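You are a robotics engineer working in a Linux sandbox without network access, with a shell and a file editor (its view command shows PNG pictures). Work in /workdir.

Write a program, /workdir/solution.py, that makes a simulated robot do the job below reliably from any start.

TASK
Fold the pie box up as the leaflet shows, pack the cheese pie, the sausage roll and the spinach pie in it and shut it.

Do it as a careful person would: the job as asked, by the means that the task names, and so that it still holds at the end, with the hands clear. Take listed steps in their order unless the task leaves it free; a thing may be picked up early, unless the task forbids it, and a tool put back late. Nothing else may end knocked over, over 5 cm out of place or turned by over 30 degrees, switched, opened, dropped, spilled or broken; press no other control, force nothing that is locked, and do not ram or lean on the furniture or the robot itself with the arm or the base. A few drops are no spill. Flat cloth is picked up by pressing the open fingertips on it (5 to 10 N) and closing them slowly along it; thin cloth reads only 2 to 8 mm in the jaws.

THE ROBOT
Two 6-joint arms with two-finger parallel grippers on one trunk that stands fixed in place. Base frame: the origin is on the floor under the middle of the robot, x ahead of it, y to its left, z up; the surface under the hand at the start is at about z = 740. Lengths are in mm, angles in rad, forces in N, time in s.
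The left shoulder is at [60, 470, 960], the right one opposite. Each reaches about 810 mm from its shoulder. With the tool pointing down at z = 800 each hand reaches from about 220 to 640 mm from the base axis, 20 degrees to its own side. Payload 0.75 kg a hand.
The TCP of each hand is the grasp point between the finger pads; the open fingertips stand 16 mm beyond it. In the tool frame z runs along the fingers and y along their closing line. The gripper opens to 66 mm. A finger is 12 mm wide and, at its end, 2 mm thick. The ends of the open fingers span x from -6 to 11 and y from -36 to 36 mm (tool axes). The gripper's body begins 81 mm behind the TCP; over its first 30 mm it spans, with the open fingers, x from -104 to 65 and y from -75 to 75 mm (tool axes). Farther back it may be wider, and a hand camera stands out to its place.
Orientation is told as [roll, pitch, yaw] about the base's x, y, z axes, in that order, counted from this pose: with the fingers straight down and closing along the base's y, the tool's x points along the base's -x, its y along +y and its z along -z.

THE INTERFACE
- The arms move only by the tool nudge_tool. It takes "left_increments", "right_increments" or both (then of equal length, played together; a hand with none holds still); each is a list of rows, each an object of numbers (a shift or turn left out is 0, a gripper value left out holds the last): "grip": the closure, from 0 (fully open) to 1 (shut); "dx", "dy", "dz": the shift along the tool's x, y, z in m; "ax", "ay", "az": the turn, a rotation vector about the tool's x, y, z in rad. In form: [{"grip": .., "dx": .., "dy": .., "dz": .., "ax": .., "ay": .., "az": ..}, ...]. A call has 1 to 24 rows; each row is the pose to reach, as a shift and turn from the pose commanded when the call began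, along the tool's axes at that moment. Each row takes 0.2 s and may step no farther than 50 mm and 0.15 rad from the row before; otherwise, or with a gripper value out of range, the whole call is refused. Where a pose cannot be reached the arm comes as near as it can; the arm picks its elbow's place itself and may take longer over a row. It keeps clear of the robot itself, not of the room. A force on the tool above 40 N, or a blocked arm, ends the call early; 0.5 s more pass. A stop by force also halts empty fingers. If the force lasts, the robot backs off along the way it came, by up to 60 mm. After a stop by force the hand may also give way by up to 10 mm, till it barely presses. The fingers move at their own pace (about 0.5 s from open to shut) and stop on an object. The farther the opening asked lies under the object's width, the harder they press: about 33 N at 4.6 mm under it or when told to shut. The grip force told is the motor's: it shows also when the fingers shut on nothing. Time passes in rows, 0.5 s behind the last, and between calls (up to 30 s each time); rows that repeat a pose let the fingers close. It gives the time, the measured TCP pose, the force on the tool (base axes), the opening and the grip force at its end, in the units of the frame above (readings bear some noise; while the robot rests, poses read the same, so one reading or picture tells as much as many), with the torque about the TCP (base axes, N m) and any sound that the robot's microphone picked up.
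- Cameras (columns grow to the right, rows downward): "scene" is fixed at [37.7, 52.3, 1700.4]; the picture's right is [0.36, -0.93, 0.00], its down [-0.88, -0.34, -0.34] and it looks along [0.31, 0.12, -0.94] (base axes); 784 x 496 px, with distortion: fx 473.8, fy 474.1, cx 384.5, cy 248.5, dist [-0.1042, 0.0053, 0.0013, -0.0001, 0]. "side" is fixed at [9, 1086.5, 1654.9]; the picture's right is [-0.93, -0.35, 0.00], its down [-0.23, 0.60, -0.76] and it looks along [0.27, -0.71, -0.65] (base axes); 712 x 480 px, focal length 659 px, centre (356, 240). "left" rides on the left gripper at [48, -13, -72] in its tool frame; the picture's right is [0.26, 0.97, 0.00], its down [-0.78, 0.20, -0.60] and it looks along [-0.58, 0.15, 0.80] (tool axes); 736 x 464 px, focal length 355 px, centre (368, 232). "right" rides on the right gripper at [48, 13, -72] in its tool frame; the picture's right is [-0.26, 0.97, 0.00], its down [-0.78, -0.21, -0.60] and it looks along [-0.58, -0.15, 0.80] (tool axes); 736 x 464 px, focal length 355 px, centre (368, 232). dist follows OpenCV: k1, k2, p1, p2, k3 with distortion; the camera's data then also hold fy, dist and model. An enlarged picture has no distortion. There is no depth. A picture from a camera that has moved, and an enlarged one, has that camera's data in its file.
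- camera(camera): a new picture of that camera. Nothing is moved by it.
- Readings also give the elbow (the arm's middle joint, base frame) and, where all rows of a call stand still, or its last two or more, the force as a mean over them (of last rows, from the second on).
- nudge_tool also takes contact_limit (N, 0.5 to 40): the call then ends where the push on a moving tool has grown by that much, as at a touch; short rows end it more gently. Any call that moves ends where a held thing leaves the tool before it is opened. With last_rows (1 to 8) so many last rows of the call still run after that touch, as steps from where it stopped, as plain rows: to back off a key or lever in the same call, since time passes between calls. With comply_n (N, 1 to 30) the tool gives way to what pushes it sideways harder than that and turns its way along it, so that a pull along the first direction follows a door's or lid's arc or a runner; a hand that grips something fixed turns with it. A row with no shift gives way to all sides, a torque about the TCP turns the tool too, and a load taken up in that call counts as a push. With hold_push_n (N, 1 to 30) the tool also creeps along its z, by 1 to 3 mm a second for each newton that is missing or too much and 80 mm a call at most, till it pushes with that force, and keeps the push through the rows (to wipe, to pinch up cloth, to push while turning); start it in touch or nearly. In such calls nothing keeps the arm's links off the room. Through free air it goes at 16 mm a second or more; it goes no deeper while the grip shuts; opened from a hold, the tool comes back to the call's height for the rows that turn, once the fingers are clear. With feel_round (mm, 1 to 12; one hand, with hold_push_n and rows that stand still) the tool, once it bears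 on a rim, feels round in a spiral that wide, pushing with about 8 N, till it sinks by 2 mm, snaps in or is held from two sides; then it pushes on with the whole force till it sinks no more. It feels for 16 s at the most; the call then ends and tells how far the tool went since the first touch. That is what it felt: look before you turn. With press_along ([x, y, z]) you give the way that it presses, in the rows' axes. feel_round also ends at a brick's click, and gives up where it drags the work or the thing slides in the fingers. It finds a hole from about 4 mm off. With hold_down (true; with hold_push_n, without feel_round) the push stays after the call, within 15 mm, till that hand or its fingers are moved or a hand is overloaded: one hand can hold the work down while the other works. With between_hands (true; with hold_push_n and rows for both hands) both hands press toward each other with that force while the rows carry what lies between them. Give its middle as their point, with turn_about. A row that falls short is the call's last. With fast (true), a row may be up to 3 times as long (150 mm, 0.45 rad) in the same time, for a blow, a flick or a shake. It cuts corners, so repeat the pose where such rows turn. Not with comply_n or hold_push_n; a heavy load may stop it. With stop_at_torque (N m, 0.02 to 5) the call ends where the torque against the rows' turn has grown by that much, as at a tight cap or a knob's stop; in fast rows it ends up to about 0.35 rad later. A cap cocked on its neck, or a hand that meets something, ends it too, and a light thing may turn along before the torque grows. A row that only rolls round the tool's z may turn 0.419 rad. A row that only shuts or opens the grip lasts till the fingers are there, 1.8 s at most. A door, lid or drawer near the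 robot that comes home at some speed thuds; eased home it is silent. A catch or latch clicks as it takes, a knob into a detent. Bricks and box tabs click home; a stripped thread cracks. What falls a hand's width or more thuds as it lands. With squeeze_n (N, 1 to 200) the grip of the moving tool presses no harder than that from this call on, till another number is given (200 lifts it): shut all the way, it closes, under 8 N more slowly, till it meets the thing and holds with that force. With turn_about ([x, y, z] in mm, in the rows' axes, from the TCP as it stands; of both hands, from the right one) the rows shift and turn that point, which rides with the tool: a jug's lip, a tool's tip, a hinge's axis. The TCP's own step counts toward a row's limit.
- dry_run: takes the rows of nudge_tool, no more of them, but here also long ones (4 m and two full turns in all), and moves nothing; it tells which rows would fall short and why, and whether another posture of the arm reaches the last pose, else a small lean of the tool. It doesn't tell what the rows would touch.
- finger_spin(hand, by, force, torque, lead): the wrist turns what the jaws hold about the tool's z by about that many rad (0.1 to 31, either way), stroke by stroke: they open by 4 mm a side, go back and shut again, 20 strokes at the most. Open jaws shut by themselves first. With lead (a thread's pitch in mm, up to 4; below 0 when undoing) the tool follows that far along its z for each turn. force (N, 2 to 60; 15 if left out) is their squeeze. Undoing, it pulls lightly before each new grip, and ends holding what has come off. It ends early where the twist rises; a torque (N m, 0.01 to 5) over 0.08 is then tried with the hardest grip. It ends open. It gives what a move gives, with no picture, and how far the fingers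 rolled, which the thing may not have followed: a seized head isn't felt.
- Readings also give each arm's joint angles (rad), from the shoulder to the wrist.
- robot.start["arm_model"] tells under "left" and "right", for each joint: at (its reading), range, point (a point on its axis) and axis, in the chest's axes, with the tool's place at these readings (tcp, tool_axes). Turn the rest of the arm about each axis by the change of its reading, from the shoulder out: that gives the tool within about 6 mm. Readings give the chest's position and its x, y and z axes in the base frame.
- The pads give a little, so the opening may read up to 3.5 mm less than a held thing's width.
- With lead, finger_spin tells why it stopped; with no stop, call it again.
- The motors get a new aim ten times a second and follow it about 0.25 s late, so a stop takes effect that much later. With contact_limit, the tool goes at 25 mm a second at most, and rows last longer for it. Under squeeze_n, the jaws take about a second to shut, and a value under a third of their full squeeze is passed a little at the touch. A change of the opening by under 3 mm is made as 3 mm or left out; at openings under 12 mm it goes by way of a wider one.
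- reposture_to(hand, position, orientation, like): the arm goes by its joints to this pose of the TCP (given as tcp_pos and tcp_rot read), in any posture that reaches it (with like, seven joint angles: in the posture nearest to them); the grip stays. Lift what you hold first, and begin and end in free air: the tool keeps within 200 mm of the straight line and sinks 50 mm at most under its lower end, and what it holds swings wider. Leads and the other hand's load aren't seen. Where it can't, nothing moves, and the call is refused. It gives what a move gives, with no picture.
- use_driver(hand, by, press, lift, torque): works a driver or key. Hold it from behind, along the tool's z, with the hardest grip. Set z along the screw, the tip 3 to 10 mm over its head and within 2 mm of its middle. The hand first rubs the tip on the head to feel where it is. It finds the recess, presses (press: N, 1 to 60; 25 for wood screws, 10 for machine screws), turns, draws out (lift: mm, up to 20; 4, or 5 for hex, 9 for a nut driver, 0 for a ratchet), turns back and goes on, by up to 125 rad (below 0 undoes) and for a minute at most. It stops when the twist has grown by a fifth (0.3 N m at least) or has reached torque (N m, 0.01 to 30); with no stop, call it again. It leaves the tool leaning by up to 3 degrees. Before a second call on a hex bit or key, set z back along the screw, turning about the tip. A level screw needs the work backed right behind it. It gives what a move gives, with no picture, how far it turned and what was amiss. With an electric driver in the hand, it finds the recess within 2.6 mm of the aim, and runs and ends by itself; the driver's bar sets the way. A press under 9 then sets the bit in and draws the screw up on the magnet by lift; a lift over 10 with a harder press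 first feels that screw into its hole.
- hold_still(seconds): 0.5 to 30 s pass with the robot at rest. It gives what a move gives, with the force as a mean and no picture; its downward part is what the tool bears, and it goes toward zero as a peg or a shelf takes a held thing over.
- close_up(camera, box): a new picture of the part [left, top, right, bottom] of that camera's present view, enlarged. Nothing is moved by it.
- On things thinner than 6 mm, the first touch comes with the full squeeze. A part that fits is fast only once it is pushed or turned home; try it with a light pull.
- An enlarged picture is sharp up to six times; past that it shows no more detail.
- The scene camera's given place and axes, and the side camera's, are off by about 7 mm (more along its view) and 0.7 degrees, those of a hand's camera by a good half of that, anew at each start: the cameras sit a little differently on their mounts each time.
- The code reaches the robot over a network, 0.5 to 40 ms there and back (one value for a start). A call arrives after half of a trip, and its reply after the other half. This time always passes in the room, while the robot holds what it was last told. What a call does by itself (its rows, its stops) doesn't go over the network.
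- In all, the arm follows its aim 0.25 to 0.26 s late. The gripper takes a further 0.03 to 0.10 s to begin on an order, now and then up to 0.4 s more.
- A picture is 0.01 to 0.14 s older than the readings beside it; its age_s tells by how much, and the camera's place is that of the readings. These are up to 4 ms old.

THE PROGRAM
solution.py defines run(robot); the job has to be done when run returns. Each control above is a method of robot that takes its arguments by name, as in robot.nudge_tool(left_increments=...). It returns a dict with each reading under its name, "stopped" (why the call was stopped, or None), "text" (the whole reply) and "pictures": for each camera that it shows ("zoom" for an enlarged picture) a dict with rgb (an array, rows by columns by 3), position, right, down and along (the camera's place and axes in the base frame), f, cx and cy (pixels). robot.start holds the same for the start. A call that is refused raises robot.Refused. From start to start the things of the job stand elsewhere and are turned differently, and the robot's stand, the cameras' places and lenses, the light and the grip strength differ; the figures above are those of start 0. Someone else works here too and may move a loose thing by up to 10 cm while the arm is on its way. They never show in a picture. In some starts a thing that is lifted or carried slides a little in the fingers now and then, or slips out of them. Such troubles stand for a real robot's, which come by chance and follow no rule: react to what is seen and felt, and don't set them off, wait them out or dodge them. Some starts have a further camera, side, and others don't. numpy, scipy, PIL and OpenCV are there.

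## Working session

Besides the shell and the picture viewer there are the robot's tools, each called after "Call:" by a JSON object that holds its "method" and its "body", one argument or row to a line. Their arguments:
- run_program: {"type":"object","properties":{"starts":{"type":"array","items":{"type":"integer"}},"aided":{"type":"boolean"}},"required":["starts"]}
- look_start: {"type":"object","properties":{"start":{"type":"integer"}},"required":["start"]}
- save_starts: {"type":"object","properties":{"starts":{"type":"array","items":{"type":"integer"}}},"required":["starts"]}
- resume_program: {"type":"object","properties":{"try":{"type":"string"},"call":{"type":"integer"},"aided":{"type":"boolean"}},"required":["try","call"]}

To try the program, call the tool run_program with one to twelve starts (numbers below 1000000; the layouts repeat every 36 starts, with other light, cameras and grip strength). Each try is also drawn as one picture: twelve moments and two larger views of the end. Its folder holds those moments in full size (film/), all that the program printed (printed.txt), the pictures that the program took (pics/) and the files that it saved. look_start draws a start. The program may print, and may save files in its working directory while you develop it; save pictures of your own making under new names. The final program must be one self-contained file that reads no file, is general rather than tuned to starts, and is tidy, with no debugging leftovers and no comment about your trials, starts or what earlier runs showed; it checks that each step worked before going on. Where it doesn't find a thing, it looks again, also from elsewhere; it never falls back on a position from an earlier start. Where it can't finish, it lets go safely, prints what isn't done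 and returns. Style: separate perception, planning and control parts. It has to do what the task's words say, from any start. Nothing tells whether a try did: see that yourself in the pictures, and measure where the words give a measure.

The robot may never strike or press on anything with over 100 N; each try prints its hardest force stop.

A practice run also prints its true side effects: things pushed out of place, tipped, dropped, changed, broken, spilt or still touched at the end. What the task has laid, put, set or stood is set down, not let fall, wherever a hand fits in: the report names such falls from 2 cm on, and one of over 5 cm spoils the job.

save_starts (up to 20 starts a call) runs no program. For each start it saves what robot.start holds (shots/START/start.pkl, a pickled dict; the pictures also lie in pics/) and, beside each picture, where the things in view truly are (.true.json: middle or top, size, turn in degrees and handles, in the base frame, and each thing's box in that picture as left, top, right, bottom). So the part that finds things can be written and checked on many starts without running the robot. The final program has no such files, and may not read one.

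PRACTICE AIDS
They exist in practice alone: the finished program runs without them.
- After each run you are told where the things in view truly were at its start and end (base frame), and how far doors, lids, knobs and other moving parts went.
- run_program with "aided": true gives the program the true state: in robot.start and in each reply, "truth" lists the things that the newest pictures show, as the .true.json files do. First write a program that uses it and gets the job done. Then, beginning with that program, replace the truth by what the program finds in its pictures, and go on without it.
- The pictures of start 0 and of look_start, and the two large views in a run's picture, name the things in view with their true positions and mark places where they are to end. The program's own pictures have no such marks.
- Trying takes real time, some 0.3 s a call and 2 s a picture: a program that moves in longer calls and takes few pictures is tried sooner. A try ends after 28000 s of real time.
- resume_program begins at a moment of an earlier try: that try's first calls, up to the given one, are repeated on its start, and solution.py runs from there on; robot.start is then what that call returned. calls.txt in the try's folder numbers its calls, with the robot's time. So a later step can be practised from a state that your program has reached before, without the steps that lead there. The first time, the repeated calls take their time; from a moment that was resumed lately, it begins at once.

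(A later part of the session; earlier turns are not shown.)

Call:
{"method": "run_program", "body": {
  "starts": [43,48,53,37,40,41,42,46,47,49,50,51],
  "aided": true
}}

```text
start 43: the program ran to its end; ended at 926 s after 539 calls; force stops 0; side effects: none; picture: runs/078_start43/film.png
truly, at the start (base frame, mm): pie box middle [301.0, 275.0, 741.0], turned -129.0 degrees; cheese pie middle [496.0, -110.0, 754.0], turned 88.0 degrees; pie box inside top [304.0, 272.0, 742.0], turned -129.0 degrees; sausage roll middle [408.0, -107.0, 755.0], turned 88.0 degrees; spinach pie middle [320.0, -104.0, 754.0], turned 88.0 degrees; pie box back wall middle [372.0, 219.0, 741.0], turned to -0.0 degrees (shut 90.0, open 0.0); pie box left back ear middle [441.0, 309.0, 741.0], turned to 0.0 degrees (shut 90.0, open 0.0); pie box left outer wall middle [377.0, 371.0, 741.0], turned to -0.0 degrees (shut 90.0, open 0.0); pastry tray middle [408.0, -107.0, 744.0], turned 88.0 degrees; pie box left wall top middle [399.0, 398.0, 741.0], turned to 0.0 degrees (shut 90.0, open 0.0); pie box front wall middle [230.0, 331.0, 741.0], turned to 0.0 degrees (shut 90.0, open 0.0); pie box left front ear middle [302.0, 420.0, 741.0], turned to -0.0 degrees (shut 90.0, open 0.0); pie box left inner wall middle [420.0, 424.0, 741.0], turned to 0.0 degrees (shut 90.0, open 0.0); pie box right lid wing middle [376.0, 79.0, 741.0], turned to 0.0 degrees (shut 90.0, open 0.0); pie box lid middle [441.0, 163.0, 741.0], turned to -0.0 degrees (shut 90.0, open 0.0); pie box left lid wing middle [509.0, 245.0, 741.0], turned to 0.0 degrees (shut 90.0, open 0.0)
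truly, at the end (base frame, mm): pie box middle [377.0, 148.0, 741.0], turned -85.0 degrees; cheese pie middle [360.0, 184.0, 752.0], turned -176.0 degrees; pie box inside top [381.0, 148.0, 742.0], turned -85.0 degrees; sausage roll middle [420.0, 124.0, 753.0], turned -85.0 degrees; spinach pie middle [365.0, 111.0, 752.0], turned -132.0 degrees; dehumidifier fan middle [480.0, -590.0, 910.0], turned to -0.0 degrees (shut 0.0, open 360.0); pie box left wall top middle [369.0, 236.0, 805.0], turned to 89.3 degrees (shut 90.0, open 0.0); pie box left outer wall middle [369.0, 238.0, 773.0], turned to 89.6 degrees (shut 90.0, open 0.0); pie box left front ear middle [336.0, 233.0, 772.0], turned to 89.5 degrees (shut 90.0, open 0.0); pie box left lid wing middle [370.0, 228.0, 779.0], turned to 95.1 degrees (shut 90.0, open 0.0); pie box left inner wall middle [369.0, 233.0, 774.0], turned to 90.0 degrees (shut 90.0, open 0.0); pie box left back ear middle [401.0, 239.0, 771.0], turned to 89.5 degrees (shut 90.0, open 0.0); dehumidifier switch middle [351.0, -770.0, 915.0], turned to -0.0 degrees (shut 0.0, open 56.0); pie box lid middle [378.0, 148.0, 803.0], turned to 91.5 degrees (shut 90.0, open 0.0); pie box front wall middle [319.0, 142.0, 773.0], turned to 89.4 degrees (shut 90.0, open 0.0); pie box tuck flap middle [321.0, 142.0, 772.0], turned to 88.1 degrees (shut 90.0, open 0.0)
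truly, parts that move: pie box back wall turns from 90 (shut) to 0 (open) degrees: -0 at the start, -0 to 148.1 on the way, 90.6 at the end; pie box left back ear turns from 90 (shut) to 0 (open) degrees: 0 at the start, -28.4 to 153.1 on the way, 89.5 at the end; pie box left outer wall turns from 90 (shut) to 0 (open) degrees: -0 at the start, -0.7 to 90.4 on the way, 89.6 at the end; pie box left wall top turns from 90 (shut) to 0 (open) degrees: 0 at the start, -0.3 to 103.4 on the way, 89.3 at the end; pie box front wall turns from 90 (shut) to 0 (open) degrees: 0 at the start, 0 to 143.7 on the way, 89.4 at the end; pie box left front ear turns from 90 (shut) to 0 (open) degrees: -0 at the start, -28.2 to 153.5 on the way, 89.5 at the end; pie box left inner wall turns from 90 (shut) to 0 (open) degrees: 0 at the start, 0 to 105.3 on the way, 90 at the end; pie box right lid wing turns from 90 (shut) to 0 (open) degrees: 0 at the start, 0 to 150.4 on the way, 89.1 at the end
The box is folded, packed and shut.

start 48: the program ran to its end; ended at 944 s after 559 calls; force stops 0; side effects: none; picture: runs/078_start48/film.png
truly, at the start (base frame, mm): pie box middle [372.0, 92.0, 741.0], turned -66.0 degrees; cheese pie middle [406.0, -177.0, 756.0], turned -169.0 degrees; pie box inside top [375.0, 94.0, 742.0], turned -66.0 degrees; sausage roll middle [422.0, -263.0, 756.0], turned -169.0 degrees; spinach pie middle [439.0, -349.0, 754.0], turned -169.0 degrees; pie box front wall middle [290.0, 55.0, 741.0], turned to 0.0 degrees (shut 90.0, open 0.0); pie box left front ear middle [243.0, 160.0, 741.0], turned to 0.0 degrees (shut 90.0, open 0.0); pie box right front ear middle [338.0, -48.0, 741.0], turned to 0.0 degrees (shut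 90.0, open 0.0); pie box back wall middle [454.0, 130.0, 741.0], turned to -0.1 degrees (shut 90.0, open 0.0); pie box left outer wall middle [321.0, 204.0, 741.0], turned to 0.0 degrees (shut 90.0, open 0.0); pie box right outer wall middle [423.0, -19.0, 741.0], turned to 0.1 degrees (shut 90.0, open 0.0); pie box left wall top middle [307.0, 236.0, 741.0], turned to -0.0 degrees (shut 90.0, open 0.0); pie box right wall top middle [437.0, -51.0, 741.0], turned to -0.2 degrees (shut 90.0, open 0.0); pie box left back ear middle [405.0, 233.0, 741.0], turned to -0.0 degrees (shut 90.0, open 0.0); pie box right back ear middle [500.0, 25.0, 741.0], turned to -0.0 degrees (shut 90.0, open 0.0); pastry tray middle [422.0, -263.0, 745.0], turned -169.0 degrees
truly, at the end (base frame, mm): pie box middle [364.0, 155.0, 741.0], turned -85.0 degrees; cheese pie middle [348.0, 192.0, 752.0], turned 4.0 degrees; pie box inside top [368.0, 156.0, 742.0], turned -85.0 degrees; sausage roll middle [406.0, 131.0, 753.0], turned 94.0 degrees; spinach pie middle [353.0, 117.0, 752.0], turned 0.0 degrees; pie box left wall top middle [356.0, 244.0, 805.0], turned to 89.0 degrees (shut 90.0, open 0.0); pie box left outer wall middle [356.0, 246.0, 773.0], turned to 89.6 degrees (shut 90.0, open 0.0); pie box left lid wing middle [356.0, 237.0, 780.0], turned to 91.0 degrees (shut 90.0, open 0.0); pie box left inner wall middle [356.0, 241.0, 774.0], turned to 90.3 degrees (shut 90.0, open 0.0); pie box left front ear middle [323.0, 241.0, 772.0], turned to 89.5 degrees (shut 90.0, open 0.0); pie box left back ear middle [388.0, 247.0, 771.0], turned to 89.5 degrees (shut 90.0, open 0.0); dehumidifier fan middle [530.0, -690.0, 910.0], turned to -0.0 degrees (shut 0.0, open 360.0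); pastry tray middle [423.0, -271.0, 744.0], turned -170.0 degrees; pie box lid middle [364.0, 155.0, 804.0], turned to 90.1 degrees (shut 90.0, open 0.0); pie box tuck flap middle [308.0, 150.0, 775.0], turned to 89.5 degrees (shut 90.0, open 0.0); pie box front wall middle [305.0, 150.0, 773.0], turned to 89.4 degrees (shut 90.0, open 0.0)
truly, parts that move: pie box front wall turns from 90 (shut) to 0 (open) degrees: 0 at the start, 0 to 144.1 on the way, 89.4 at the end; pie box left front ear turns from 90 (shut) to 0 (open) degrees: 0 at the start, -27.3 to 152.4 on the way, 89.5 at the end; pie box right front ear turns from 90 (shut) to 0 (open) degrees: 0 at the start, -6.9 to 148.3 on the way, 89.5 at the end; pie box back wall turns from 90 (shut) to 0 (open) degrees: -0.1 at the start, -0.1 to 148.4 on the way, 90.6 at the end; pie box left outer wall turns from 90 (shut) to 0 (open) degrees: 0 at the start, -0.7 to 90.4 on the way, 89.6 at the end; pie box right outer wall turns from 90 (shut) to 0 (open) degrees: 0.1 at the start, -2.2 to 90.4 on the way, 89.6 at the end; pie box left wall top turns from 90 (shut) to 0 (open) degrees: -0 at the start, -0.3 to 103.6 on the way, 89 at the end; pie box right wall top turns from 90 (shut) to 0 (open) degrees: -0.2 at the start, -0.3 to 103.4 on the way, 90.6 at the end
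The box is folded, packed and shut.

start 53: the program ran to its end; ended at 948 s after 558 calls; force stops 0; side effects: none; picture: runs/078_start53/film.png
truly, at the start (base frame, mm): pie box middle [318.0, 54.0, 741.0], turned -116.0 degrees; cheese pie middle [270.0, -235.0, 755.0], turned -105.0 degrees; pie box inside top [322.0, 52.0, 742.0], turned -116.0 degrees; sausage roll middle [355.0, -257.0, 756.0], turned -105.0 degrees; spinach pie middle [440.0, -280.0, 755.0], turned -105.0 degrees; pastry tray middle [355.0, -257.0, 745.0], turned -105.0 degrees; pie box front wall middle [238.0, 94.0, 741.0], turned to -0.0 degrees (shut 90.0, open 0.0); pie box right outer wall middle [264.0, -57.0, 741.0], turned to 0.1 degrees (shut 90.0, open 0.0); pie box right front ear middle [188.0, -9.0, 741.0], turned to -0.0 degrees (shut 90.0, open 0.0); pie box back wall middle [399.0, 13.0, 741.0], turned to 0.0 degrees (shut 90.0, open 0.0); pie box right wall top middle [248.0, -87.0, 741.0], turned to -0.1 degrees (shut 90.0, open 0.0); pie box left outer wall middle [373.0, 164.0, 741.0], turned to -0.0 degrees (shut 90.0, open 0.0); pie box left front ear middle [290.0, 196.0, 741.0], turned to -0.0 degrees (shut 90.0, open 0.0); pie box right back ear middle [347.0, -88.0, 741.0], turned to 0.0 degrees (shut 90.0, open 0.0); dehumidifier fan middle [480.0, -690.0, 910.0], turned to -0.0 degrees (shut 0.0, open 360.0); pie box right inner wall middle [233.0, -118.0, 741.0], turned to -0.1 degrees (shut 90.0, open 0.0)
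truly, at the end (base frame, mm): pie box middle [386.0, 151.0, 741.0], turned -85.0 degrees; pie box inside top [390.0, 152.0, 742.0], turned -85.0 degrees; sausage roll middle [429.0, 120.0, 753.0], turned 95.0 degrees; spinach pie middle [377.0, 112.0, 752.0], turned 46.0 degrees; dehumidifier fan middle [480.0, -690.0, 910.0], turned to -0.0 degrees (shut 0.0, open 360.0); pie box left wall top middle [378.0, 240.0, 805.0], turned to 89.7 degrees (shut 90.0, open 0.0); pie box left outer wall middle [378.0, 242.0, 773.0], turned to 89.6 degrees (shut 90.0, open 0.0); pie box left lid wing middle [378.0, 233.0, 779.0], turned to 91.0 degrees (shut 90.0, open 0.0); pie box left front ear middle [345.0, 237.0, 772.0], turned to 89.5 degrees (shut 90.0, open 0.0); pie box left inner wall middle [378.0, 237.0, 774.0], turned to 89.6 degrees (shut 90.0, open 0.0); pie box left back ear middle [410.0, 243.0, 771.0], turned to 89.5 degrees (shut 90.0, open 0.0); pastry tray middle [354.0, -256.0, 744.0], turned -106.0 degrees; pie box lid middle [386.0, 151.0, 803.0], turned to 91.1 degrees (shut 90.0, open 0.0); pie box front wall middle [327.0, 146.0, 773.0], turned to 89.3 degrees (shut 90.0, open 0.0); pie box tuck flap middle [329.0, 146.0, 772.0], turned to 88.5 degrees (shut 90.0, open 0.0); pie box back wall middle [443.0, 157.0, 773.0], turned to 91.0 degrees (shut 90.0, open 0.0)
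truly, parts that move: pie box front wall turns from 90 (shut) to 0 (open) degrees: -0 at the start, -0 to 144.6 on the way, 89.3 at the end; pie box right outer wall turns from 90 (shut) to 0 (open) degrees: 0.1 at the start, -0.1 to 90.4 on the way, 89.6 at the end; pie box right front ear turns from 90 (shut) to 0 (open) degrees: -0 at the start, -7.8 to 150.5 on the way, 89.5 at the end; pie box back wall turns from 90 (shut) to 0 (open) degrees: 0 at the start, 0 to 148.2 on the way, 91 at the end; pie box right wall top turns from 90 (shut) to 0 (open) degrees: -0.1 at the start, -0.3 to 102.9 on the way, 88.7 at the end; pie box left outer wall turns from 90 (shut) to 0 (open) degrees: -0 at the start, -0.3 to 90.4 on the way, 89.6 at the end; pie box left front ear turns from 90 (shut) to 0 (open) degrees: -0 at the start, -27.4 to 151.5 on the way, 89.5 at the end; pie box right back ear turns from 90 (shut) to 0 (open) degrees: 0 at the start, -21.6 to 160.4 on the way, 89.5 at the end
Could not pack the sausage roll: it has been moved
The box is folded, packed and shut.

start 37: the program ran to its end; ended at 872 s after 503 calls; force stops 0; side effects: none; picture: runs/078_start37/film.png
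truly, at the start (base frame, mm): pie box middle [371.0, 172.0, 741.0], turned -96.0 degrees; cheese pie middle [526.0, -306.0, 754.0], turned 54.0 degrees; pie box inside top [375.0, 171.0, 742.0], turned -96.0 degrees; sausage roll middle [455.0, -255.0, 755.0], turned 54.0 degrees; spinach pie middle [383.0, -203.0, 754.0], turned 54.0 degrees; pastry tray middle [455.0, -255.0, 744.0], turned 54.0 degrees; pie box right outer wall middle [359.0, 49.0, 741.0], turned to -0.0 degrees (shut 90.0, open 0.0); pie box right front ear middle [271.0, 67.0, 741.0], turned to -0.0 degrees (shut 90.0, open 0.0); pie box right wall top middle [356.0, 15.0, 741.0], turned to 0.0 degrees (shut 90.0, open 0.0); pie box front wall middle [281.0, 181.0, 741.0], turned to 0.0 degrees (shut 90.0, open 0.0); pie box right inner wall middle [352.0, -18.0, 741.0], turned to 0.0 degrees (shut 90.0, open 0.0); pie box right back ear middle [448.0, 49.0, 741.0], turned to 0.0 degrees (shut 90.0, open 0.0); pie box back wall middle [461.0, 163.0, 741.0], turned to -0.0 degrees (shut 90.0, open 0.0); pie box left front ear middle [294.0, 294.0, 741.0], turned to -0.0 degrees (shut 90.0, open 0.0); pie box left outer wall middle [383.0, 294.0, 741.0], turned to -0.0 degrees (shut 90.0, open 0.0); pie box right lid wing middle [541.0, 48.0, 741.0], turned to 0.0 degrees (shut 90.0, open 0.0)
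truly, at the end (base frame, mm): pie box middle [363.0, 147.0, 741.0], turned -86.0 degrees; cheese pie middle [349.0, 184.0, 752.0], turned -176.0 degrees; pie box inside top [367.0, 148.0, 742.0], turned -86.0 degrees; sausage roll middle [406.0, 123.0, 753.0], turned -86.0 degrees; spinach pie middle [353.0, 109.0, 752.0], turned -151.0 degrees; pie box left wall top middle [357.0, 236.0, 805.0], turned to 88.7 degrees (shut 90.0, open 0.0); pie box left outer wall middle [356.0, 238.0, 773.0], turned to 89.6 degrees (shut 90.0, open 0.0); pie box left lid wing middle [357.0, 229.0, 779.0], turned to 91.4 degrees (shut 90.0, open 0.0); dehumidifier fan middle [530.0, -690.0, 910.0], turned to -0.0 degrees (shut 0.0, open 360.0); pie box left inner wall middle [357.0, 233.0, 774.0], turned to 90.6 degrees (shut 90.0, open 0.0); pie box left front ear middle [324.0, 233.0, 772.0], turned to 89.5 degrees (shut 90.0, open 0.0); pie box left back ear middle [389.0, 238.0, 771.0], turned to 89.5 degrees (shut 90.0, open 0.0); pastry tray middle [455.0, -255.0, 744.0], turned 54.0 degrees; pie box lid middle [364.0, 147.0, 803.0], turned to 91.5 degrees (shut 90.0, open 0.0); pie box front wall middle [305.0, 143.0, 773.0], turned to 89.4 degrees (shut 90.0, open 0.0); pie box tuck flap middle [307.0, 143.0, 772.0], turned to 88.1 degrees (shut 90.0, open 0.0)
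truly, parts that move: pie box right outer wall turns from 90 (shut) to 0 (open) degrees: -0 at the start, -4.2 to 90.4 on the way, 89.6 at the end; pie box right front ear turns from 90 (shut) to 0 (open) degrees: -0 at the start, -8.3 to 147.3 on the way, 89.5 at the end; pie box right wall top turns from 90 (shut) to 0 (open) degrees: 0 at the start, -0.1 to 103.2 on the way, 88.5 at the end; pie box front wall turns from 90 (shut) to 0 (open) degrees: 0 at the start, 0 to 144.8 on the way, 89.4 at the end; pie box right inner wall turns from 90 (shut) to 0 (open) degrees: 0 at the start, -0.3 to 103 on the way, 90.9 at the end; pie box right back ear turns from 90 (shut) to 0 (open) degrees: 0 at the start, -21.7 to 158.9 on the way, 89.5 at the end; pie box back wall turns from 90 (shut) to 0 (open) degrees: -0 at the start, -0 to 148.2 on the way, 90.6 at the end; pie box left front ear turns from 90 (shut) to 0 (open) degrees: -0 at the start, -26.8 to 153.2 on the way, 89.5 at the end
The box is folded, packed and shut.

start 40: the program ran to its end; ended at 905 s after 536 calls; force stops 0; side effects: none; picture: runs/078_start40/film.png
truly, at the start (base frame, mm): pie box middle [361.0, 217.0, 741.0], turned -76.0 degrees; cheese pie middle [321.0, -169.0, 754.0], turned -85.0 degrees; pie box inside top [365.0, 218.0, 742.0], turned -76.0 degrees; sausage roll middle [408.0, -161.0, 755.0], turned -85.0 degrees; spinach pie middle [496.0, -153.0, 754.0], turned -85.0 degrees; pastry tray middle [408.0, -161.0, 744.0], turned -85.0 degrees; pie box right front ear middle [302.0, 85.0, 741.0], turned to -0.0 degrees (shut 90.0, open 0.0); pie box right inner wall middle [406.0, 32.0, 741.0], turned to 0.0 degrees (shut 90.0, open 0.0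); pie box front wall middle [274.0, 196.0, 741.0], turned to 0.0 degrees (shut 90.0, open 0.0); pie box right wall top middle [398.0, 65.0, 741.0], turned to 0.0 degrees (shut 90.0, open 0.0); pie box right outer wall middle [390.0, 98.0, 741.0], turned to -0.0 degrees (shut 90.0, open 0.0); pie box left front ear middle [248.0, 308.0, 741.0], turned to -0.0 degrees (shut 90.0, open 0.0); pie box back wall middle [449.0, 239.0, 741.0], turned to -0.0 degrees (shut 90.0, open 0.0); pie box left outer wall middle [332.0, 337.0, 741.0], turned to -0.0 degrees (shut 90.0, open 0.0); pie box right back ear middle [474.0, 127.0, 741.0], turned to 0.0 degrees (shut 90.0, open 0.0); pie box left wall top middle [324.0, 370.0, 741.0], turned to 0.0 degrees (shut 90.0, open 0.0)
truly, at the end (base frame, mm): pie box middle [377.0, 151.0, 741.0], turned -85.0 degrees; cheese pie middle [362.0, 189.0, 752.0], turned 3.0 degrees; pie box inside top [381.0, 152.0, 742.0], turned -85.0 degrees; sausage roll middle [417.0, 124.0, 753.0], turned 98.0 degrees; spinach pie middle [368.0, 113.0, 752.0], turned 61.0 degrees; dehumidifier fan middle [530.0, -640.0, 910.0], turned to -0.0 degrees (shut 0.0, open 360.0); pie box left wall top middle [370.0, 240.0, 805.0], turned to 88.2 degrees (shut 90.0, open 0.0); pie box left outer wall middle [369.0, 242.0, 773.0], turned to 89.6 degrees (shut 90.0, open 0.0); pie box left lid wing middle [370.0, 234.0, 779.0], turned to 90.4 degrees (shut 90.0, open 0.0); pie box left front ear middle [337.0, 237.0, 772.0], turned to 89.5 degrees (shut 90.0, open 0.0); pie box left inner wall middle [370.0, 237.0, 774.0], turned to 91.1 degrees (shut 90.0, open 0.0); pie box left back ear middle [402.0, 242.0, 771.0], turned to 89.5 degrees (shut 90.0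, open 0.0); pie box lid middle [377.0, 151.0, 803.0], turned to 91.2 degrees (shut 90.0, open 0.0); pie box front wall middle [318.0, 147.0, 773.0], turned to 89.4 degrees (shut 90.0, open 0.0); pie box tuck flap middle [320.0, 147.0, 772.0], turned to 88.4 degrees (shut 90.0, open 0.0); pie box back wall middle [435.0, 156.0, 773.0], turned to 90.8 degrees (shut 90.0, open 0.0)
truly, parts that move: pie box right front ear turns from 90 (shut) to 0 (open) degrees: -0 at the start, -7 to 148.8 on the way, 89.5 at the end; pie box right inner wall turns from 90 (shut) to 0 (open) degrees: 0 at the start, -0.2 to 106.7 on the way, 90.6 at the end; pie box front wall turns from 90 (shut) to 0 (open) degrees: 0 at the start, 0 to 144.2 on the way, 89.4 at the end; pie box right wall top turns from 90 (shut) to 0 (open) degrees: 0 at the start, -0.3 to 102.7 on the way, 88.8 at the end; pie box right outer wall turns from 90 (shut) to 0 (open) degrees: -0 at the start, -1.2 to 90.4 on the way, 89.6 at the end; pie box left front ear turns from 90 (shut) to 0 (open) degrees: -0 at the start, -27.2 to 151.9 on the way, 89.5 at the end; pie box back wall turns from 90 (shut) to 0 (open) degrees: -0 at the start, -0 to 148.1 on the way, 90.8 at the end; pie box left outer wall turns from 90 (shut) to 0 (open) degrees: -0 at the start, -0.4 to 90.4 on the way, 89.6 at the end
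The box is folded, packed and shut.

start 41: the program ran to its end; ended at 920 s after 541 calls; force stops 0; side effects: none; picture: runs/078_start41/film.png
truly, at the start (base frame, mm): pie box middle [319.0, 163.0, 741.0], turned -57.0 degrees; cheese pie middle [290.0, -148.0, 754.0], turned -124.0 degrees; pie box inside top [322.0, 165.0, 742.0], turned -57.0 degrees; sausage roll middle [363.0, -197.0, 755.0], turned -124.0 degrees; spinach pie middle [436.0, -247.0, 754.0], turned -124.0 degrees; pie box right outer wall middle [386.0, 60.0, 741.0], turned to -0.0 degrees (shut 90.0, open 0.0); pie box front wall middle [243.0, 114.0, 741.0], turned to 0.0 degrees (shut 90.0, open 0.0); pie box right front ear middle [307.0, 19.0, 741.0], turned to -0.0 degrees (shut 90.0, open 0.0); pie box back wall middle [395.0, 212.0, 741.0], turned to -0.0 degrees (shut 90.0, open 0.0); pie box right wall top middle [405.0, 31.0, 741.0], turned to 0.0 degrees (shut 90.0, open 0.0); pie box right back ear middle [456.0, 115.0, 741.0], turned to 0.0 degrees (shut 90.0, open 0.0); pastry tray middle [363.0, -197.0, 744.0], turned -124.0 degrees; pie box right inner wall middle [423.0, 3.0, 741.0], turned to 0.0 degrees (shut 90.0, open 0.0); pie box left outer wall middle [252.0, 266.0, 741.0], turned to -0.0 degrees (shut 90.0, open 0.0); pie box left front ear middle [182.0, 211.0, 741.0], turned to -0.0 degrees (shut 90.0, open 0.0); pie box left back ear middle [331.0, 307.0, 741.0], turned to 0.0 degrees (shut 90.0, open 0.0)
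truly, at the end (base frame, mm): pie box middle [374.0, 149.0, 741.0], turned -85.0 degrees; cheese pie middle [357.0, 188.0, 752.0], turned 4.0 degrees; pie box inside top [378.0, 149.0, 742.0], turned -85.0 degrees; sausage roll middle [414.0, 127.0, 753.0], turned 94.0 degrees; spinach pie middle [362.0, 113.0, 752.0], turned 31.0 degrees; dehumidifier fan middle [480.0, -640.0, 910.0], turned to -0.0 degrees (shut 0.0, open 360.0); pie box left wall top middle [366.0, 238.0, 805.0], turned to 89.5 degrees (shut 90.0, open 0.0); pie box left outer wall middle [366.0, 240.0, 773.0], turned to 89.6 degrees (shut 90.0, open 0.0); pie box left lid wing middle [366.0, 230.0, 779.0], turned to 93.1 degrees (shut 90.0, open 0.0); pie box left front ear middle [334.0, 235.0, 772.0], turned to 89.6 degrees (shut 90.0, open 0.0); pie box left inner wall middle [366.0, 235.0, 774.0], turned to 89.8 degrees (shut 90.0, open 0.0); pie box left back ear middle [398.0, 240.0, 771.0], turned to 89.5 degrees (shut 90.0, open 0.0); pie box lid middle [374.0, 149.0, 804.0], turned to 90.7 degrees (shut 90.0, open 0.0); pastry tray middle [363.0, -197.0, 744.0], turned -124.0 degrees; dehumidifier switch middle [351.0, -820.0, 915.0], turned to -0.0 degrees (shut 0.0, open 56.0); pie box tuck flap middle [317.0, 144.0, 773.0], turned to 89.0 degrees (shut 90.0, open 0.0)
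truly, parts that move: pie box right outer wall turns from 90 (shut) to 0 (open) degrees: -0 at the start, -3.1 to 90.4 on the way, 89.6 at the end; pie box front wall turns from 90 (shut) to 0 (open) degrees: 0 at the start, -0.1 to 144.9 on the way, 89.4 at the end; pie box right front ear turns from 90 (shut) to 0 (open) degrees: -0 at the start, -8.3 to 153.2 on the way, 89.5 at the end; pie box back wall turns from 90 (shut) to 0 (open) degrees: -0 at the start, -0 to 147.6 on the way, 90.8 at the end; pie box right wall top turns from 90 (shut) to 0 (open) degrees: 0 at the start, -0.4 to 102.7 on the way, 89.1 at the end; pie box right back ear turns from 90 (shut) to 0 (open) degrees: 0 at the start, -20.1 to 155.7 on the way, 89.5 at the end; pie box right inner wall turns from 90 (shut) to 0 (open) degrees: 0 at the start, -0.2 to 103.5 on the way, 90.2 at the end; pie box left outer wall turns from 90 (shut) to 0 (open) degrees: -0 at the start, -0.6 to 90.4 on the way, 89.6 at the end
The box is folded, packed and shut.

start 42: the program ran to its end; ended at 4 s after 4 calls; force stops 0; side effects: none; picture: runs/078_start42/film.png
truly, at the start (base frame, mm): pie box middle [361.0, 111.0, 741.0], turned -65.0 degrees; cheese pie middle [539.0, -210.0, 754.0], turned 106.0 degrees; pie box inside top [365.0, 113.0, 742.0], turned -65.0 degrees; sausage roll middle [455.0, -234.0, 755.0], turned 106.0 degrees; spinach pie middle [370.0, -259.0, 754.0], turned 106.0 degrees; pie box front wall middle [279.0, 73.0, 741.0], turned to 0.0 degrees (shut 90.0, open 0.0); pie box left outer wall middle [309.0, 222.0, 741.0], turned to -0.0 degrees (shut 90.0, open 0.0); pie box back wall middle [443.0, 150.0, 741.0], turned to -0.0 degrees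 (shut 90.0, open 0.0); pie box left front ear middle [232.0, 177.0, 741.0], turned to -0.0 degrees (shut 90.0, open 0.0); pie box right outer wall middle [413.0, 0.0, 741.0], turned to -0.0 degrees (shut 90.0, open 0.0); pastry tray middle [455.0, -234.0, 744.0], turned 106.0 degrees; pie box right front ear middle [329.0, -30.0, 741.0], turned to -0.0 degrees (shut 90.0, open 0.0); pie box left wall top middle [294.0, 253.0, 741.0], turned to 0.0 degrees (shut 90.0, open 0.0); pie box left back ear middle [393.0, 252.0, 741.0], turned to 0.0 degrees (shut 90.0, open 0.0); pie box right back ear middle [490.0, 45.0, 741.0], turned to 0.0 degrees (shut 90.0, open 0.0); pie box right wall top middle [428.0, -31.0, 741.0], turned to 0.0 degrees (shut 90.0, open 0.0)
truly, at the end (base frame, mm): pie box middle [361.0, 111.0, 741.0], turned -65.0 degrees; cheese pie middle [539.0, -210.0, 754.0], turned 106.0 degrees; pie box inside top [365.0, 113.0, 742.0], turned -65.0 degrees; sausage roll middle [455.0, -234.0, 755.0], turned 106.0 degrees; spinach pie middle [370.0, -259.0, 754.0], turned 106.0 degrees; dehumidifier fan middle [530.0, -690.0, 910.0], turned to -0.0 degrees (shut 0.0, open 360.0); pie box left inner wall middle [280.0, 284.0, 741.0], turned to 0.0 degrees (shut 90.0, open 0.0); pie box left wall top middle [294.0, 253.0, 741.0], turned to 0.0 degrees (shut 90.0, open 0.0); pie box left back ear middle [393.0, 252.0, 741.0], turned to 0.0 degrees (shut 90.0, open 0.0); pie box left lid wing middle [480.0, 285.0, 741.0], turned to 0.0 degrees (shut 90.0, open 0.0); pie box left outer wall middle [309.0, 222.0, 741.0], turned to -0.0 degrees (shut 90.0, open 0.0); pastry tray middle [455.0, -234.0, 744.0], turned 106.0 degrees; pie box left front ear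 middle [232.0, 177.0, 741.0], turned to -0.0 degrees (shut 90.0, open 0.0); pie box back wall middle [443.0, 150.0, 741.0], turned to -0.0 degrees (shut 90.0, open 0.0); pie box lid middle [524.0, 187.0, 741.0], turned to -0.0 degrees (shut 90.0, open 0.0)
truly, parts that move: pie box front wall turns from 90 (shut) to 0 (open) degrees: 0 at the start, 0 to 0 on the way, 0 at the end; pie box left outer wall turns from 90 (shut) to 0 (open) degrees: -0 at the start, -0 to -0 on the way, -0 at the end; pie box back wall turns from 90 (shut) to 0 (open) degrees: -0 at the start, -0 to -0 on the way, -0 at the end; pie box left front ear turns from 90 (shut) to 0 (open) degrees: -0 at the start, -0 to -0 on the way, -0 at the end; pie box right outer wall turns from 90 (shut) to 0 (open) degrees: -0 at the start, -0 to -0 on the way, -0 at the end; pie box right front ear turns from 90 (shut) to 0 (open) degrees: -0 at the start, -0 to -0 on the way, -0 at the end; pie box left wall top turns from 90 (shut) to 0 (open) degrees: 0 at the start, 0 to 0 on the way, 0 at the end; pie box left back ear turns from 90 (shut) to 0 (open) degrees: 0 at the start, 0 to 0 on the way, 0 at the end
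Could not find the things: the blank is not to be seen
Could not find the things: the blank is not to be seen
Not done: find the things; raise the back wall; raise the front wall; fold the right back ear in; fold the right front ear in; raise the right side; set the back wall upright; roll and lock the right side; fold the left back ear in; fold the left front ear in; raise the left side; roll and lock the left side; pack the cheese pie; pack the sausage roll; pack the spinach pie; fold the lid's left wing; fold the lid's tuck; fold the lid's right wing; shut the lid

start 46: the program ran to its end; ended at 882 s after 518 calls; force stops 0; side effects: none; picture: runs/078_start46/film.png
truly, at the start (base frame, mm): pie box middle [351.0, 91.0, 741.0], turned -82.0 degrees; cheese pie middle [305.0, -238.0, 754.0], turned -109.0 degrees; pie box inside top [355.0, 91.0, 742.0], turned -82.0 degrees; sausage roll middle [388.0, -267.0, 755.0], turned -109.0 degrees; spinach pie middle [471.0, -296.0, 754.0], turned -109.0 degrees; pie box front wall middle [262.0, 77.0, 741.0], turned to 0.0 degrees (shut 90.0, open 0.0); pie box right outer wall middle [369.0, -31.0, 741.0], turned to -0.0 degrees (shut 90.0, open 0.0); pie box back wall middle [441.0, 104.0, 741.0], turned to -0.0 degrees (shut 90.0, open 0.0); pie box right front ear middle [280.0, -36.0, 741.0], turned to -0.0 degrees (shut 90.0, open 0.0); pie box right wall top middle [374.0, -65.0, 741.0], turned to 0.0 degrees (shut 90.0, open 0.0); pie box right back ear middle [456.0, -9.0, 741.0], turned to 0.0 degrees (shut 90.0, open 0.0); pie box left outer wall middle [333.0, 212.0, 741.0], turned to -0.0 degrees (shut 90.0, open 0.0); pie box right inner wall middle [379.0, -98.0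, 741.0], turned to 0.0 degrees (shut 90.0, open 0.0); pie box left front ear middle [246.0, 191.0, 741.0], turned to -0.0 degrees (shut 90.0, open 0.0); pie box left back ear middle [422.0, 217.0, 741.0], turned to 0.0 degrees (shut 90.0, open 0.0); pie box left wall top middle [328.0, 246.0, 741.0], turned to 0.0 degrees (shut 90.0, open 0.0)
truly, at the end (base frame, mm): pie box middle [371.0, 153.0, 741.0], turned -84.0 degrees; cheese pie middle [354.0, 192.0, 752.0], turned 5.0 degrees; pie box inside top [375.0, 153.0, 742.0], turned -84.0 degrees; sausage roll middle [413.0, 132.0, 753.0], turned 96.0 degrees; spinach pie middle [359.0, 115.0, 752.0], turned 62.0 degrees; pie box left wall top middle [363.0, 241.0, 805.0], turned to 88.5 degrees (shut 90.0, open 0.0); pie box left outer wall middle [362.0, 244.0, 773.0], turned to 89.6 degrees (shut 90.0, open 0.0); pie box left lid wing middle [363.0, 235.0, 779.0], turned to 90.8 degrees (shut 90.0, open 0.0); pie box left front ear middle [330.0, 238.0, 772.0], turned to 89.5 degrees (shut 90.0, open 0.0); pie box left inner wall middle [363.0, 239.0, 774.0], turned to 90.9 degrees (shut 90.0, open 0.0); pie box left back ear middle [394.0, 244.0, 771.0], turned to 89.5 degrees (shut 90.0, open 0.0); pastry tray middle [388.0, -267.0, 744.0], turned -109.0 degrees; dehumidifier fan middle [530.0, -740.0, 910.0], turned to -0.0 degrees (shut 0.0, open 360.0); pie box lid middle [371.0, 153.0, 803.0], turned to 91.2 degrees (shut 90.0, open 0.0); pie box front wall middle [313.0, 147.0, 773.0], turned to 89.4 degrees (shut 90.0, open 0.0); pie box tuck flap middle [315.0, 148.0, 772.0], turned to 88.4 degrees (shut 90.0, open 0.0)
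truly, parts that move: pie box front wall turns from 90 (shut) to 0 (open) degrees: 0 at the start, 0 to 144.6 on the way, 89.4 at the end; pie box right outer wall turns from 90 (shut) to 0 (open) degrees: -0 at the start, -2.8 to 90.4 on the way, 89.6 at the end; pie box back wall turns from 90 (shut) to 0 (open) degrees: -0 at the start, -0 to 147.1 on the way, 90.8 at the end; pie box right front ear turns from 90 (shut) to 0 (open) degrees: -0 at the start, -7.9 to 152.2 on the way, 89.5 at the end; pie box right wall top turns from 90 (shut) to 0 (open) degrees: 0 at the start, -0.1 to 102.6 on the way, 88.7 at the end; pie box right back ear turns from 90 (shut) to 0 (open) degrees: 0 at the start, -19.2 to 157 on the way, 89.5 at the end; pie box left outer wall turns from 90 (shut) to 0 (open) degrees: -0 at the start, -0.4 to 90.4 on the way, 89.6 at the end; pie box right inner wall turns from 90 (shut) to 0 (open) degrees: 0 at the start, 0 to 106.6 on the way, 90.6 at the end
The box is folded, packed and shut.

start 47: the program ran to its end; ended at 916 s after 529 calls; force stops 0; side effects: none; picture: runs/078_start47/film.png
truly, at the start (base frame, mm): pie box middle [345.0, 310.0, 741.0], turned -81.0 degrees; cheese pie middle [367.0, -141.0, 754.0], turned -70.0 degrees; pie box inside top [349.0, 310.0, 742.0], turned -81.0 degrees; sausage roll middle [450.0, -110.0, 755.0], turned -70.0 degrees; spinach pie middle [533.0, -79.0, 754.0], turned -70.0 degrees; pie box back wall middle [435.0, 324.0, 741.0], turned to -0.0 degrees (shut 90.0, open 0.0); pie box front wall middle [256.0, 295.0, 741.0], turned to 0.0 degrees (shut 90.0, open 0.0); pie box left outer wall middle [326.0, 431.0, 741.0], turned to -0.0 degrees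 (shut 90.0, open 0.0); pie box right outer wall middle [365.0, 188.0, 741.0], turned to -0.0 degrees (shut 90.0, open 0.0); pie box left back ear middle [415.0, 437.0, 741.0], turned to 0.0 degrees (shut 90.0, open 0.0); pie box right back ear middle [451.0, 211.0, 741.0], turned to 0.0 degrees (shut 90.0, open 0.0); pie box left front ear middle [240.0, 409.0, 741.0], turned to -0.0 degrees (shut 90.0, open 0.0); pie box left wall top middle [321.0, 465.0, 741.0], turned to 0.0 degrees (shut 90.0, open 0.0); pie box right front ear middle [276.0, 183.0, 741.0], turned to -0.0 degrees (shut 90.0, open 0.0); pie box right wall top middle [370.0, 154.0, 741.0], turned to 0.0 degrees (shut 90.0, open 0.0); pie box lid middle [523.0, 338.0, 741.0], turned to -0.0 degrees (shut 90.0, open 0.0)
truly, at the end (base frame, mm): pie box middle [383.0, 150.0, 741.0], turned -85.0 degrees; cheese pie middle [369.0, 185.0, 752.0], turned 2.0 degrees; pie box inside top [387.0, 151.0, 742.0], turned -85.0 degrees; sausage roll middle [423.0, 127.0, 753.0], turned 95.0 degrees; spinach pie middle [377.0, 113.0, 752.0], turned -65.0 degrees; dehumidifier fan middle [530.0, -540.0, 910.0], turned to -0.0 degrees (shut 0.0, open 360.0); pie box left wall top middle [376.0, 239.0, 805.0], turned to 88.4 degrees (shut 90.0, open 0.0); pie box left outer wall middle [375.0, 241.0, 773.0], turned to 89.6 degrees (shut 90.0, open 0.0); pie box left front ear middle [343.0, 236.0, 772.0], turned to 89.5 degrees (shut 90.0, open 0.0); pie box left lid wing middle [376.0, 232.0, 779.0], turned to 90.5 degrees (shut 90.0, open 0.0); pie box left inner wall middle [376.0, 236.0, 774.0], turned to 90.9 degrees (shut 90.0, open 0.0); pie box left back ear middle [408.0, 241.0, 771.0], turned to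 89.5 degrees (shut 90.0, open 0.0); pie box lid middle [383.0, 150.0, 803.0], turned to 91.2 degrees (shut 90.0, open 0.0); pie box front wall middle [324.0, 146.0, 773.0], turned to 89.4 degrees (shut 90.0, open 0.0); pie box tuck flap middle [327.0, 146.0, 772.0], turned to 88.4 degrees (shut 90.0, open 0.0); pie box back wall middle [441.0, 155.0, 773.0], turned to 90.9 degrees (shut 90.0, open 0.0)
truly, parts that move: pie box back wall turns from 90 (shut) to 0 (open) degrees: -0 at the start, -0 to 146.9 on the way, 90.9 at the end; pie box front wall turns from 90 (shut) to 0 (open) degrees: 0 at the start, 0 to 143.8 on the way, 89.4 at the end; pie box left outer wall turns from 90 (shut) to 0 (open) degrees: -0 at the start, -0.5 to 90.4 on the way, 89.6 at the end; pie box right outer wall turns from 90 (shut) to 0 (open) degrees: -0 at the start, -4.1 to 90.4 on the way, 89.6 at the end; pie box left back ear turns from 90 (shut) to 0 (open) degrees: 0 at the start, -25.4 to 157.4 on the way, 89.5 at the end; pie box right back ear turns from 90 (shut) to 0 (open) degrees: 0 at the start, -18.8 to 160.2 on the way, 89.5 at the end; pie box left front ear turns from 90 (shut) to 0 (open) degrees: -0 at the start, -27.1 to 152.7 on the way, 89.5 at the end; pie box left wall top turns from 90 (shut) to 0 (open) degrees: 0 at the start, -0.3 to 103.7 on the way, 88.4 at the end
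The box is folded, packed and shut.

start 49: the program ran to its end; ended at 927 s after 538 calls; force stops 0; side effects: none; picture: runs/078_start49/film.png
truly, at the start (base frame, mm): pie box middle [361.0, 277.0, 741.0], turned -72.0 degrees; cheese pie middle [384.0, -72.0, 754.0], turned 161.0 degrees; pie box inside top [365.0, 278.0, 742.0], turned -72.0 degrees; sausage roll middle [354.0, -155.0, 755.0], turned 161.0 degrees; spinach pie middle [325.0, -238.0, 754.0], turned 161.0 degrees; pastry tray middle [354.0, -155.0, 744.0], turned 161.0 degrees; pie box front wall middle [275.0, 249.0, 741.0], turned to 0.0 degrees (shut 90.0, open 0.0); pie box right inner wall middle [419.0, 94.0, 741.0], turned to 0.0 degrees (shut 90.0, open 0.0); pie box right outer wall middle [398.0, 159.0, 741.0], turned to -0.0 degrees (shut 90.0, open 0.0); pie box right front ear middle [311.0, 141.0, 741.0], turned to -0.0 degrees (shut 90.0, open 0.0); pie box back wall middle [448.0, 304.0, 741.0], turned to -0.0 degrees (shut 90.0, open 0.0); pie box right wall top middle [409.0, 127.0, 741.0], turned to 0.0 degrees (shut 90.0, open 0.0); pie box right back ear middle [480.0, 194.0, 741.0], turned to 0.0 degrees (shut 90.0, open 0.0); pie box left outer wall middle [324.0, 394.0, 741.0], turned to -0.0 degrees (shut 90.0, open 0.0); pie box left front ear middle [242.0, 359.0, 741.0], turned to -0.0 degrees (shut 90.0, open 0.0); pie box left back ear middle [412.0, 413.0, 741.0], turned to 0.0 degrees (shut 90.0, open 0.0)
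truly, at the end (base frame, mm): pie box middle [376.0, 151.0, 741.0], turned -86.0 degrees; cheese pie middle [356.0, 189.0, 752.0], turned 1.0 degrees; pie box inside top [380.0, 151.0, 742.0], turned -86.0 degrees; sausage roll middle [409.0, 125.0, 753.0], turned 93.0 degrees; spinach pie middle [366.0, 115.0, 752.0], turned -58.0 degrees; dehumidifier fan middle [530.0, -590.0, 910.0], turned to -0.0 degrees (shut 0.0, open 360.0); pie box left wall top middle [369.0, 239.0, 805.0], turned to 89.3 degrees (shut 90.0, open 0.0); pie box left outer wall middle [369.0, 241.0, 773.0], turned to 89.6 degrees (shut 90.0, open 0.0); pie box left lid wing middle [369.0, 232.0, 779.0], turned to 92.5 degrees (shut 90.0, open 0.0); pie box left front ear middle [336.0, 236.0, 772.0], turned to 89.5 degrees (shut 90.0, open 0.0); pie box left inner wall middle [369.0, 236.0, 774.0], turned to 90.0 degrees (shut 90.0, open 0.0); pie box left back ear middle [401.0, 241.0, 771.0], turned to 89.5 degrees (shut 90.0, open 0.0); pie box lid middle [376.0, 151.0, 803.0], turned to 91.4 degrees (shut 90.0, open 0.0); pie box front wall middle [317.0, 146.0, 773.0], turned to 89.4 degrees (shut 90.0, open 0.0); pie box tuck flap middle [319.0, 146.0, 772.0], turned to 88.2 degrees (shut 90.0, open 0.0); pie box back wall middle [434.0, 155.0, 773.0], turned to 90.7 degrees (shut 90.0, open 0.0)
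truly, parts that move: pie box front wall turns from 90 (shut) to 0 (open) degrees: 0 at the start, 0 to 143.6 on the way, 89.4 at the end; pie box right inner wall turns from 90 (shut) to 0 (open) degrees: 0 at the start, 0 to 104.3 on the way, 88.6 at the end; pie box right outer wall turns from 90 (shut) to 0 (open) degrees: -0 at the start, -3.1 to 90.4 on the way, 89.6 at the end; pie box right front ear turns from 90 (shut) to 0 (open) degrees: -0 at the start, -6.4 to 152.5 on the way, 89.5 at the end; pie box back wall turns from 90 (shut) to 0 (open) degrees: -0 at the start, -0 to 147.7 on the way, 90.7 at the end; pie box right wall top turns from 90 (shut) to 0 (open) degrees: 0 at the start, -0.3 to 102.6 on the way, 90.8 at the end; pie box right back ear turns from 90 (shut) to 0 (open) degrees: 0 at the start, -20.2 to 157.5 on the way, 89.5 at the end; pie box left outer wall turns from 90 (shut) to 0 (open) degrees: -0 at the start, -0.5 to 90.4 on the way, 89.6 at the end
The box is folded, packed and shut.

start 50: the program ran to its end; ended at 892 s after 537 calls; force stops 0; side effects: none; picture: runs/078_start50/film.png
truly, at the start (base frame, mm): pie box middle [307.0, 180.0, 741.0], turned -98.0 degrees; cheese pie middle [378.0, -101.0, 754.0], turned -114.0 degrees; pie box inside top [311.0, 179.0, 742.0], turned -98.0 degrees; sausage roll middle [459.0, -136.0, 755.0], turned -114.0 degrees; spinach pie middle [540.0, -172.0, 754.0], turned -114.0 degrees; pastry tray middle [459.0, -136.0, 744.0], turned -114.0 degrees; pie box right inner wall middle [282.0, -10.0, 741.0], turned to 0.0 degrees (shut 90.0, open 0.0); pie box back wall middle [397.0, 167.0, 741.0], turned to -0.0 degrees (shut 90.0, open 0.0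); pie box left back ear middle [411.0, 281.0, 741.0], turned to 0.0 degrees (shut 90.0, open 0.0); pie box left outer wall middle [324.0, 302.0, 741.0], turned to -0.0 degrees (shut 90.0, open 0.0); pie box right wall top middle [286.0, 24.0, 741.0], turned to 0.0 degrees (shut 90.0, open 0.0); pie box left wall top middle [329.0, 336.0, 741.0], turned to 0.0 degrees (shut 90.0, open 0.0); pie box right back ear middle [380.0, 54.0, 741.0], turned to 0.0 degrees (shut 90.0, open 0.0); pie box lid middle [486.0, 155.0, 741.0], turned to -0.0 degrees (shut 90.0, open 0.0); pie box front wall middle [218.0, 192.0, 741.0], turned to 0.0 degrees (shut 90.0, open 0.0); pie box right lid wing middle [473.0, 49.0, 741.0], turned to 0.0 degrees (shut 90.0, open 0.0)
truly, at the end (base frame, mm): pie box middle [373.0, 147.0, 741.0], turned -85.0 degrees; cheese pie middle [356.0, 185.0, 752.0], turned 4.0 degrees; pie box inside top [377.0, 147.0, 742.0], turned -85.0 degrees; sausage roll middle [411.0, 121.0, 753.0], turned 93.0 degrees; dehumidifier fan middle [480.0, -590.0, 910.0], turned to -0.0 degrees (shut 0.0, open 360.0); pie box left wall top middle [366.0, 235.0, 805.0], turned to 88.3 degrees (shut 90.0, open 0.0); pie box left outer wall middle [366.0, 237.0, 773.0], turned to 89.6 degrees (shut 90.0, open 0.0); pie box left lid wing middle [367.0, 228.0, 779.0], turned to 91.8 degrees (shut 90.0, open 0.0); pie box left front ear middle [333.0, 232.0, 772.0], turned to 89.5 degrees (shut 90.0, open 0.0); pie box left inner wall middle [366.0, 232.0, 774.0], turned to 91.1 degrees (shut 90.0, open 0.0); pie box left back ear middle [398.0, 238.0, 771.0], turned to 89.5 degrees (shut 90.0, open 0.0); pie box lid middle [374.0, 147.0, 803.0], turned to 91.5 degrees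 (shut 90.0, open 0.0); pie box front wall middle [315.0, 142.0, 773.0], turned to 89.4 degrees (shut 90.0, open 0.0); pie box tuck flap middle [317.0, 142.0, 772.0], turned to 88.1 degrees (shut 90.0, open 0.0); pie box back wall middle [431.0, 151.0, 773.0], turned to 90.6 degrees (shut 90.0, open 0.0); pastry tray middle [459.0, -136.0, 744.0], turned -114.0 degrees
truly, parts that move: pie box right inner wall turns from 90 (shut) to 0 (open) degrees: 0 at the start, 0 to 103.9 on the way, 88.6 at the end; pie box back wall turns from 90 (shut) to 0 (open) degrees: -0 at the start, -0 to 148.3 on the way, 90.6 at the end; pie box left back ear turns from 90 (shut) to 0 (open) degrees: 0 at the start, -30 to 153.9 on the way, 89.5 at the end; pie box left outer wall turns from 90 (shut) to 0 (open) degrees: -0 at the start, -0.6 to 90.4 on the way, 89.6 at the end; pie box right wall top turns from 90 (shut) to 0 (open) degrees: 0 at the start, -0.2 to 102.8 on the way, 90.8 at the end; pie box left wall top turns from 90 (shut) to 0 (open) degrees: 0 at the start, -0.3 to 103.6 on the way, 88.3 at the end; pie box right back ear turns from 90 (shut) to 0 (open) degrees: 0 at the start, -21.9 to 157.2 on the way, 89.5 at the end; pie box lid turns from 90 (shut) to 0 (open) degrees: -0 at the start, -2 to 91.5 on the way, 91.5 at the end
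The box is folded, packed and shut.

start 51: the program ran to its end; ended at 896 s after 518 calls; force stops 0; side effects: none; picture: runs/078_start51/film.png
truly, at the start (base frame, mm): pie box middle [361.0, 145.0, 741.0], turned -85.0 degrees; cheese pie middle [493.0, -272.0, 754.0], turned 73.0 degrees; pie box inside top [365.0, 146.0, 742.0], turned -85.0 degrees; sausage roll middle [408.0, -247.0, 755.0], turned 73.0 degrees; spinach pie middle [324.0, -221.0, 754.0], turned 73.0 degrees; pie box right outer wall middle [372.0, 23.0, 741.0], turned to -0.0 degrees (shut 90.0, open 0.0); pie box right front ear middle [283.0, 24.0, 741.0], turned to -0.0 degrees (shut 90.0, open 0.0); pie box right wall top middle [375.0, -11.0, 741.0], turned to 0.0 degrees (shut 90.0, open 0.0); pie box front wall middle [272.0, 138.0, 741.0], turned to 0.0 degrees (shut 90.0, open 0.0); pie box right back ear middle [460.0, 39.0, 741.0], turned to 0.0 degrees (shut 90.0, open 0.0); pie box right inner wall middle [378.0, -45.0, 741.0], turned to 0.0 degrees (shut 90.0, open 0.0); pie box back wall middle [452.0, 153.0, 741.0], turned to -0.0 degrees (shut 90.0, open 0.0); pastry tray middle [408.0, -247.0, 744.0], turned 73.0 degrees; pie box left outer wall middle [351.0, 268.0, 741.0], turned to -0.0 degrees (shut 90.0, open 0.0); pie box left front ear middle [263.0, 252.0, 741.0], turned to -0.0 degrees (shut 90.0, open 0.0); pie box right lid wing middle [551.0, 55.0, 741.0], turned to 0.0 degrees (shut 90.0, open 0.0)
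truly, at the end (base frame, mm): pie box middle [371.0, 152.0, 741.0], turned -86.0 degrees; pie box inside top [375.0, 152.0, 742.0], turned -86.0 degrees; sausage roll middle [411.0, 132.0, 753.0], turned -83.0 degrees; spinach pie middle [361.0, 115.0, 752.0], turned -146.0 degrees; pie box left wall top middle [365.0, 240.0, 805.0], turned to 87.8 degrees (shut 90.0, open 0.0); dehumidifier fan middle [530.0, -690.0, 910.0], turned to -0.0 degrees (shut 0.0, open 360.0); pie box left outer wall middle [364.0, 242.0, 773.0], turned to 89.6 degrees (shut 90.0, open 0.0); pie box left lid wing middle [365.0, 233.0, 779.0], turned to 92.8 degrees (shut 90.0, open 0.0); pie box left front ear middle [332.0, 237.0, 772.0], turned to 89.5 degrees (shut 90.0, open 0.0); pie box left inner wall middle [365.0, 237.0, 774.0], turned to 91.6 degrees (shut 90.0, open 0.0); pie box left back ear middle [397.0, 242.0, 771.0], turned to 89.5 degrees (shut 90.0, open 0.0); pastry tray middle [408.0, -247.0, 744.0], turned 73.0 degrees; pie box lid middle [372.0, 152.0, 803.0], turned to 91.5 degrees (shut 90.0, open 0.0); pie box front wall middle [313.0, 147.0, 773.0], turned to 89.4 degrees (shut 90.0, open 0.0); pie box tuck flap middle [315.0, 147.0, 772.0], turned to 88.1 degrees (shut 90.0, open 0.0); pie box back wall middle [429.0, 156.0, 773.0], turned to 90.6 degrees (shut 90.0, open 0.0)
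truly, parts that move: pie box right outer wall turns from 90 (shut) to 0 (open) degrees: -0 at the start, -0.4 to 90.4 on the way, 89.6 at the end; pie box right front ear turns from 90 (shut) to 0 (open) degrees: -0 at the start, -7.8 to 154.1 on the way, 89.5 at the end; pie box right wall top turns from 90 (shut) to 0 (open) degrees: 0 at the start, -0.2 to 103.1 on the way, 89.7 at the end; pie box front wall turns from 90 (shut) to 0 (open) degrees: 0 at the start, 0 to 144.6 on the way, 89.4 at the end; pie box right back ear turns from 90 (shut) to 0 (open) degrees: 0 at the start, -21.4 to 157.9 on the way, 89.5 at the end; pie box right inner wall turns from 90 (shut) to 0 (open) degrees: 0 at the start, 0 to 105.6 on the way, 89.6 at the end; pie box back wall turns from 90 (shut) to 0 (open) degrees: -0 at the start, -0 to 148.1 on the way, 90.6 at the end; pie box left outer wall turns from 90 (shut) to 0 (open) degrees: -0 at the start, -0.6 to 90.4 on the way, 89.6 at the end
The box is folded, packed and shut.
```

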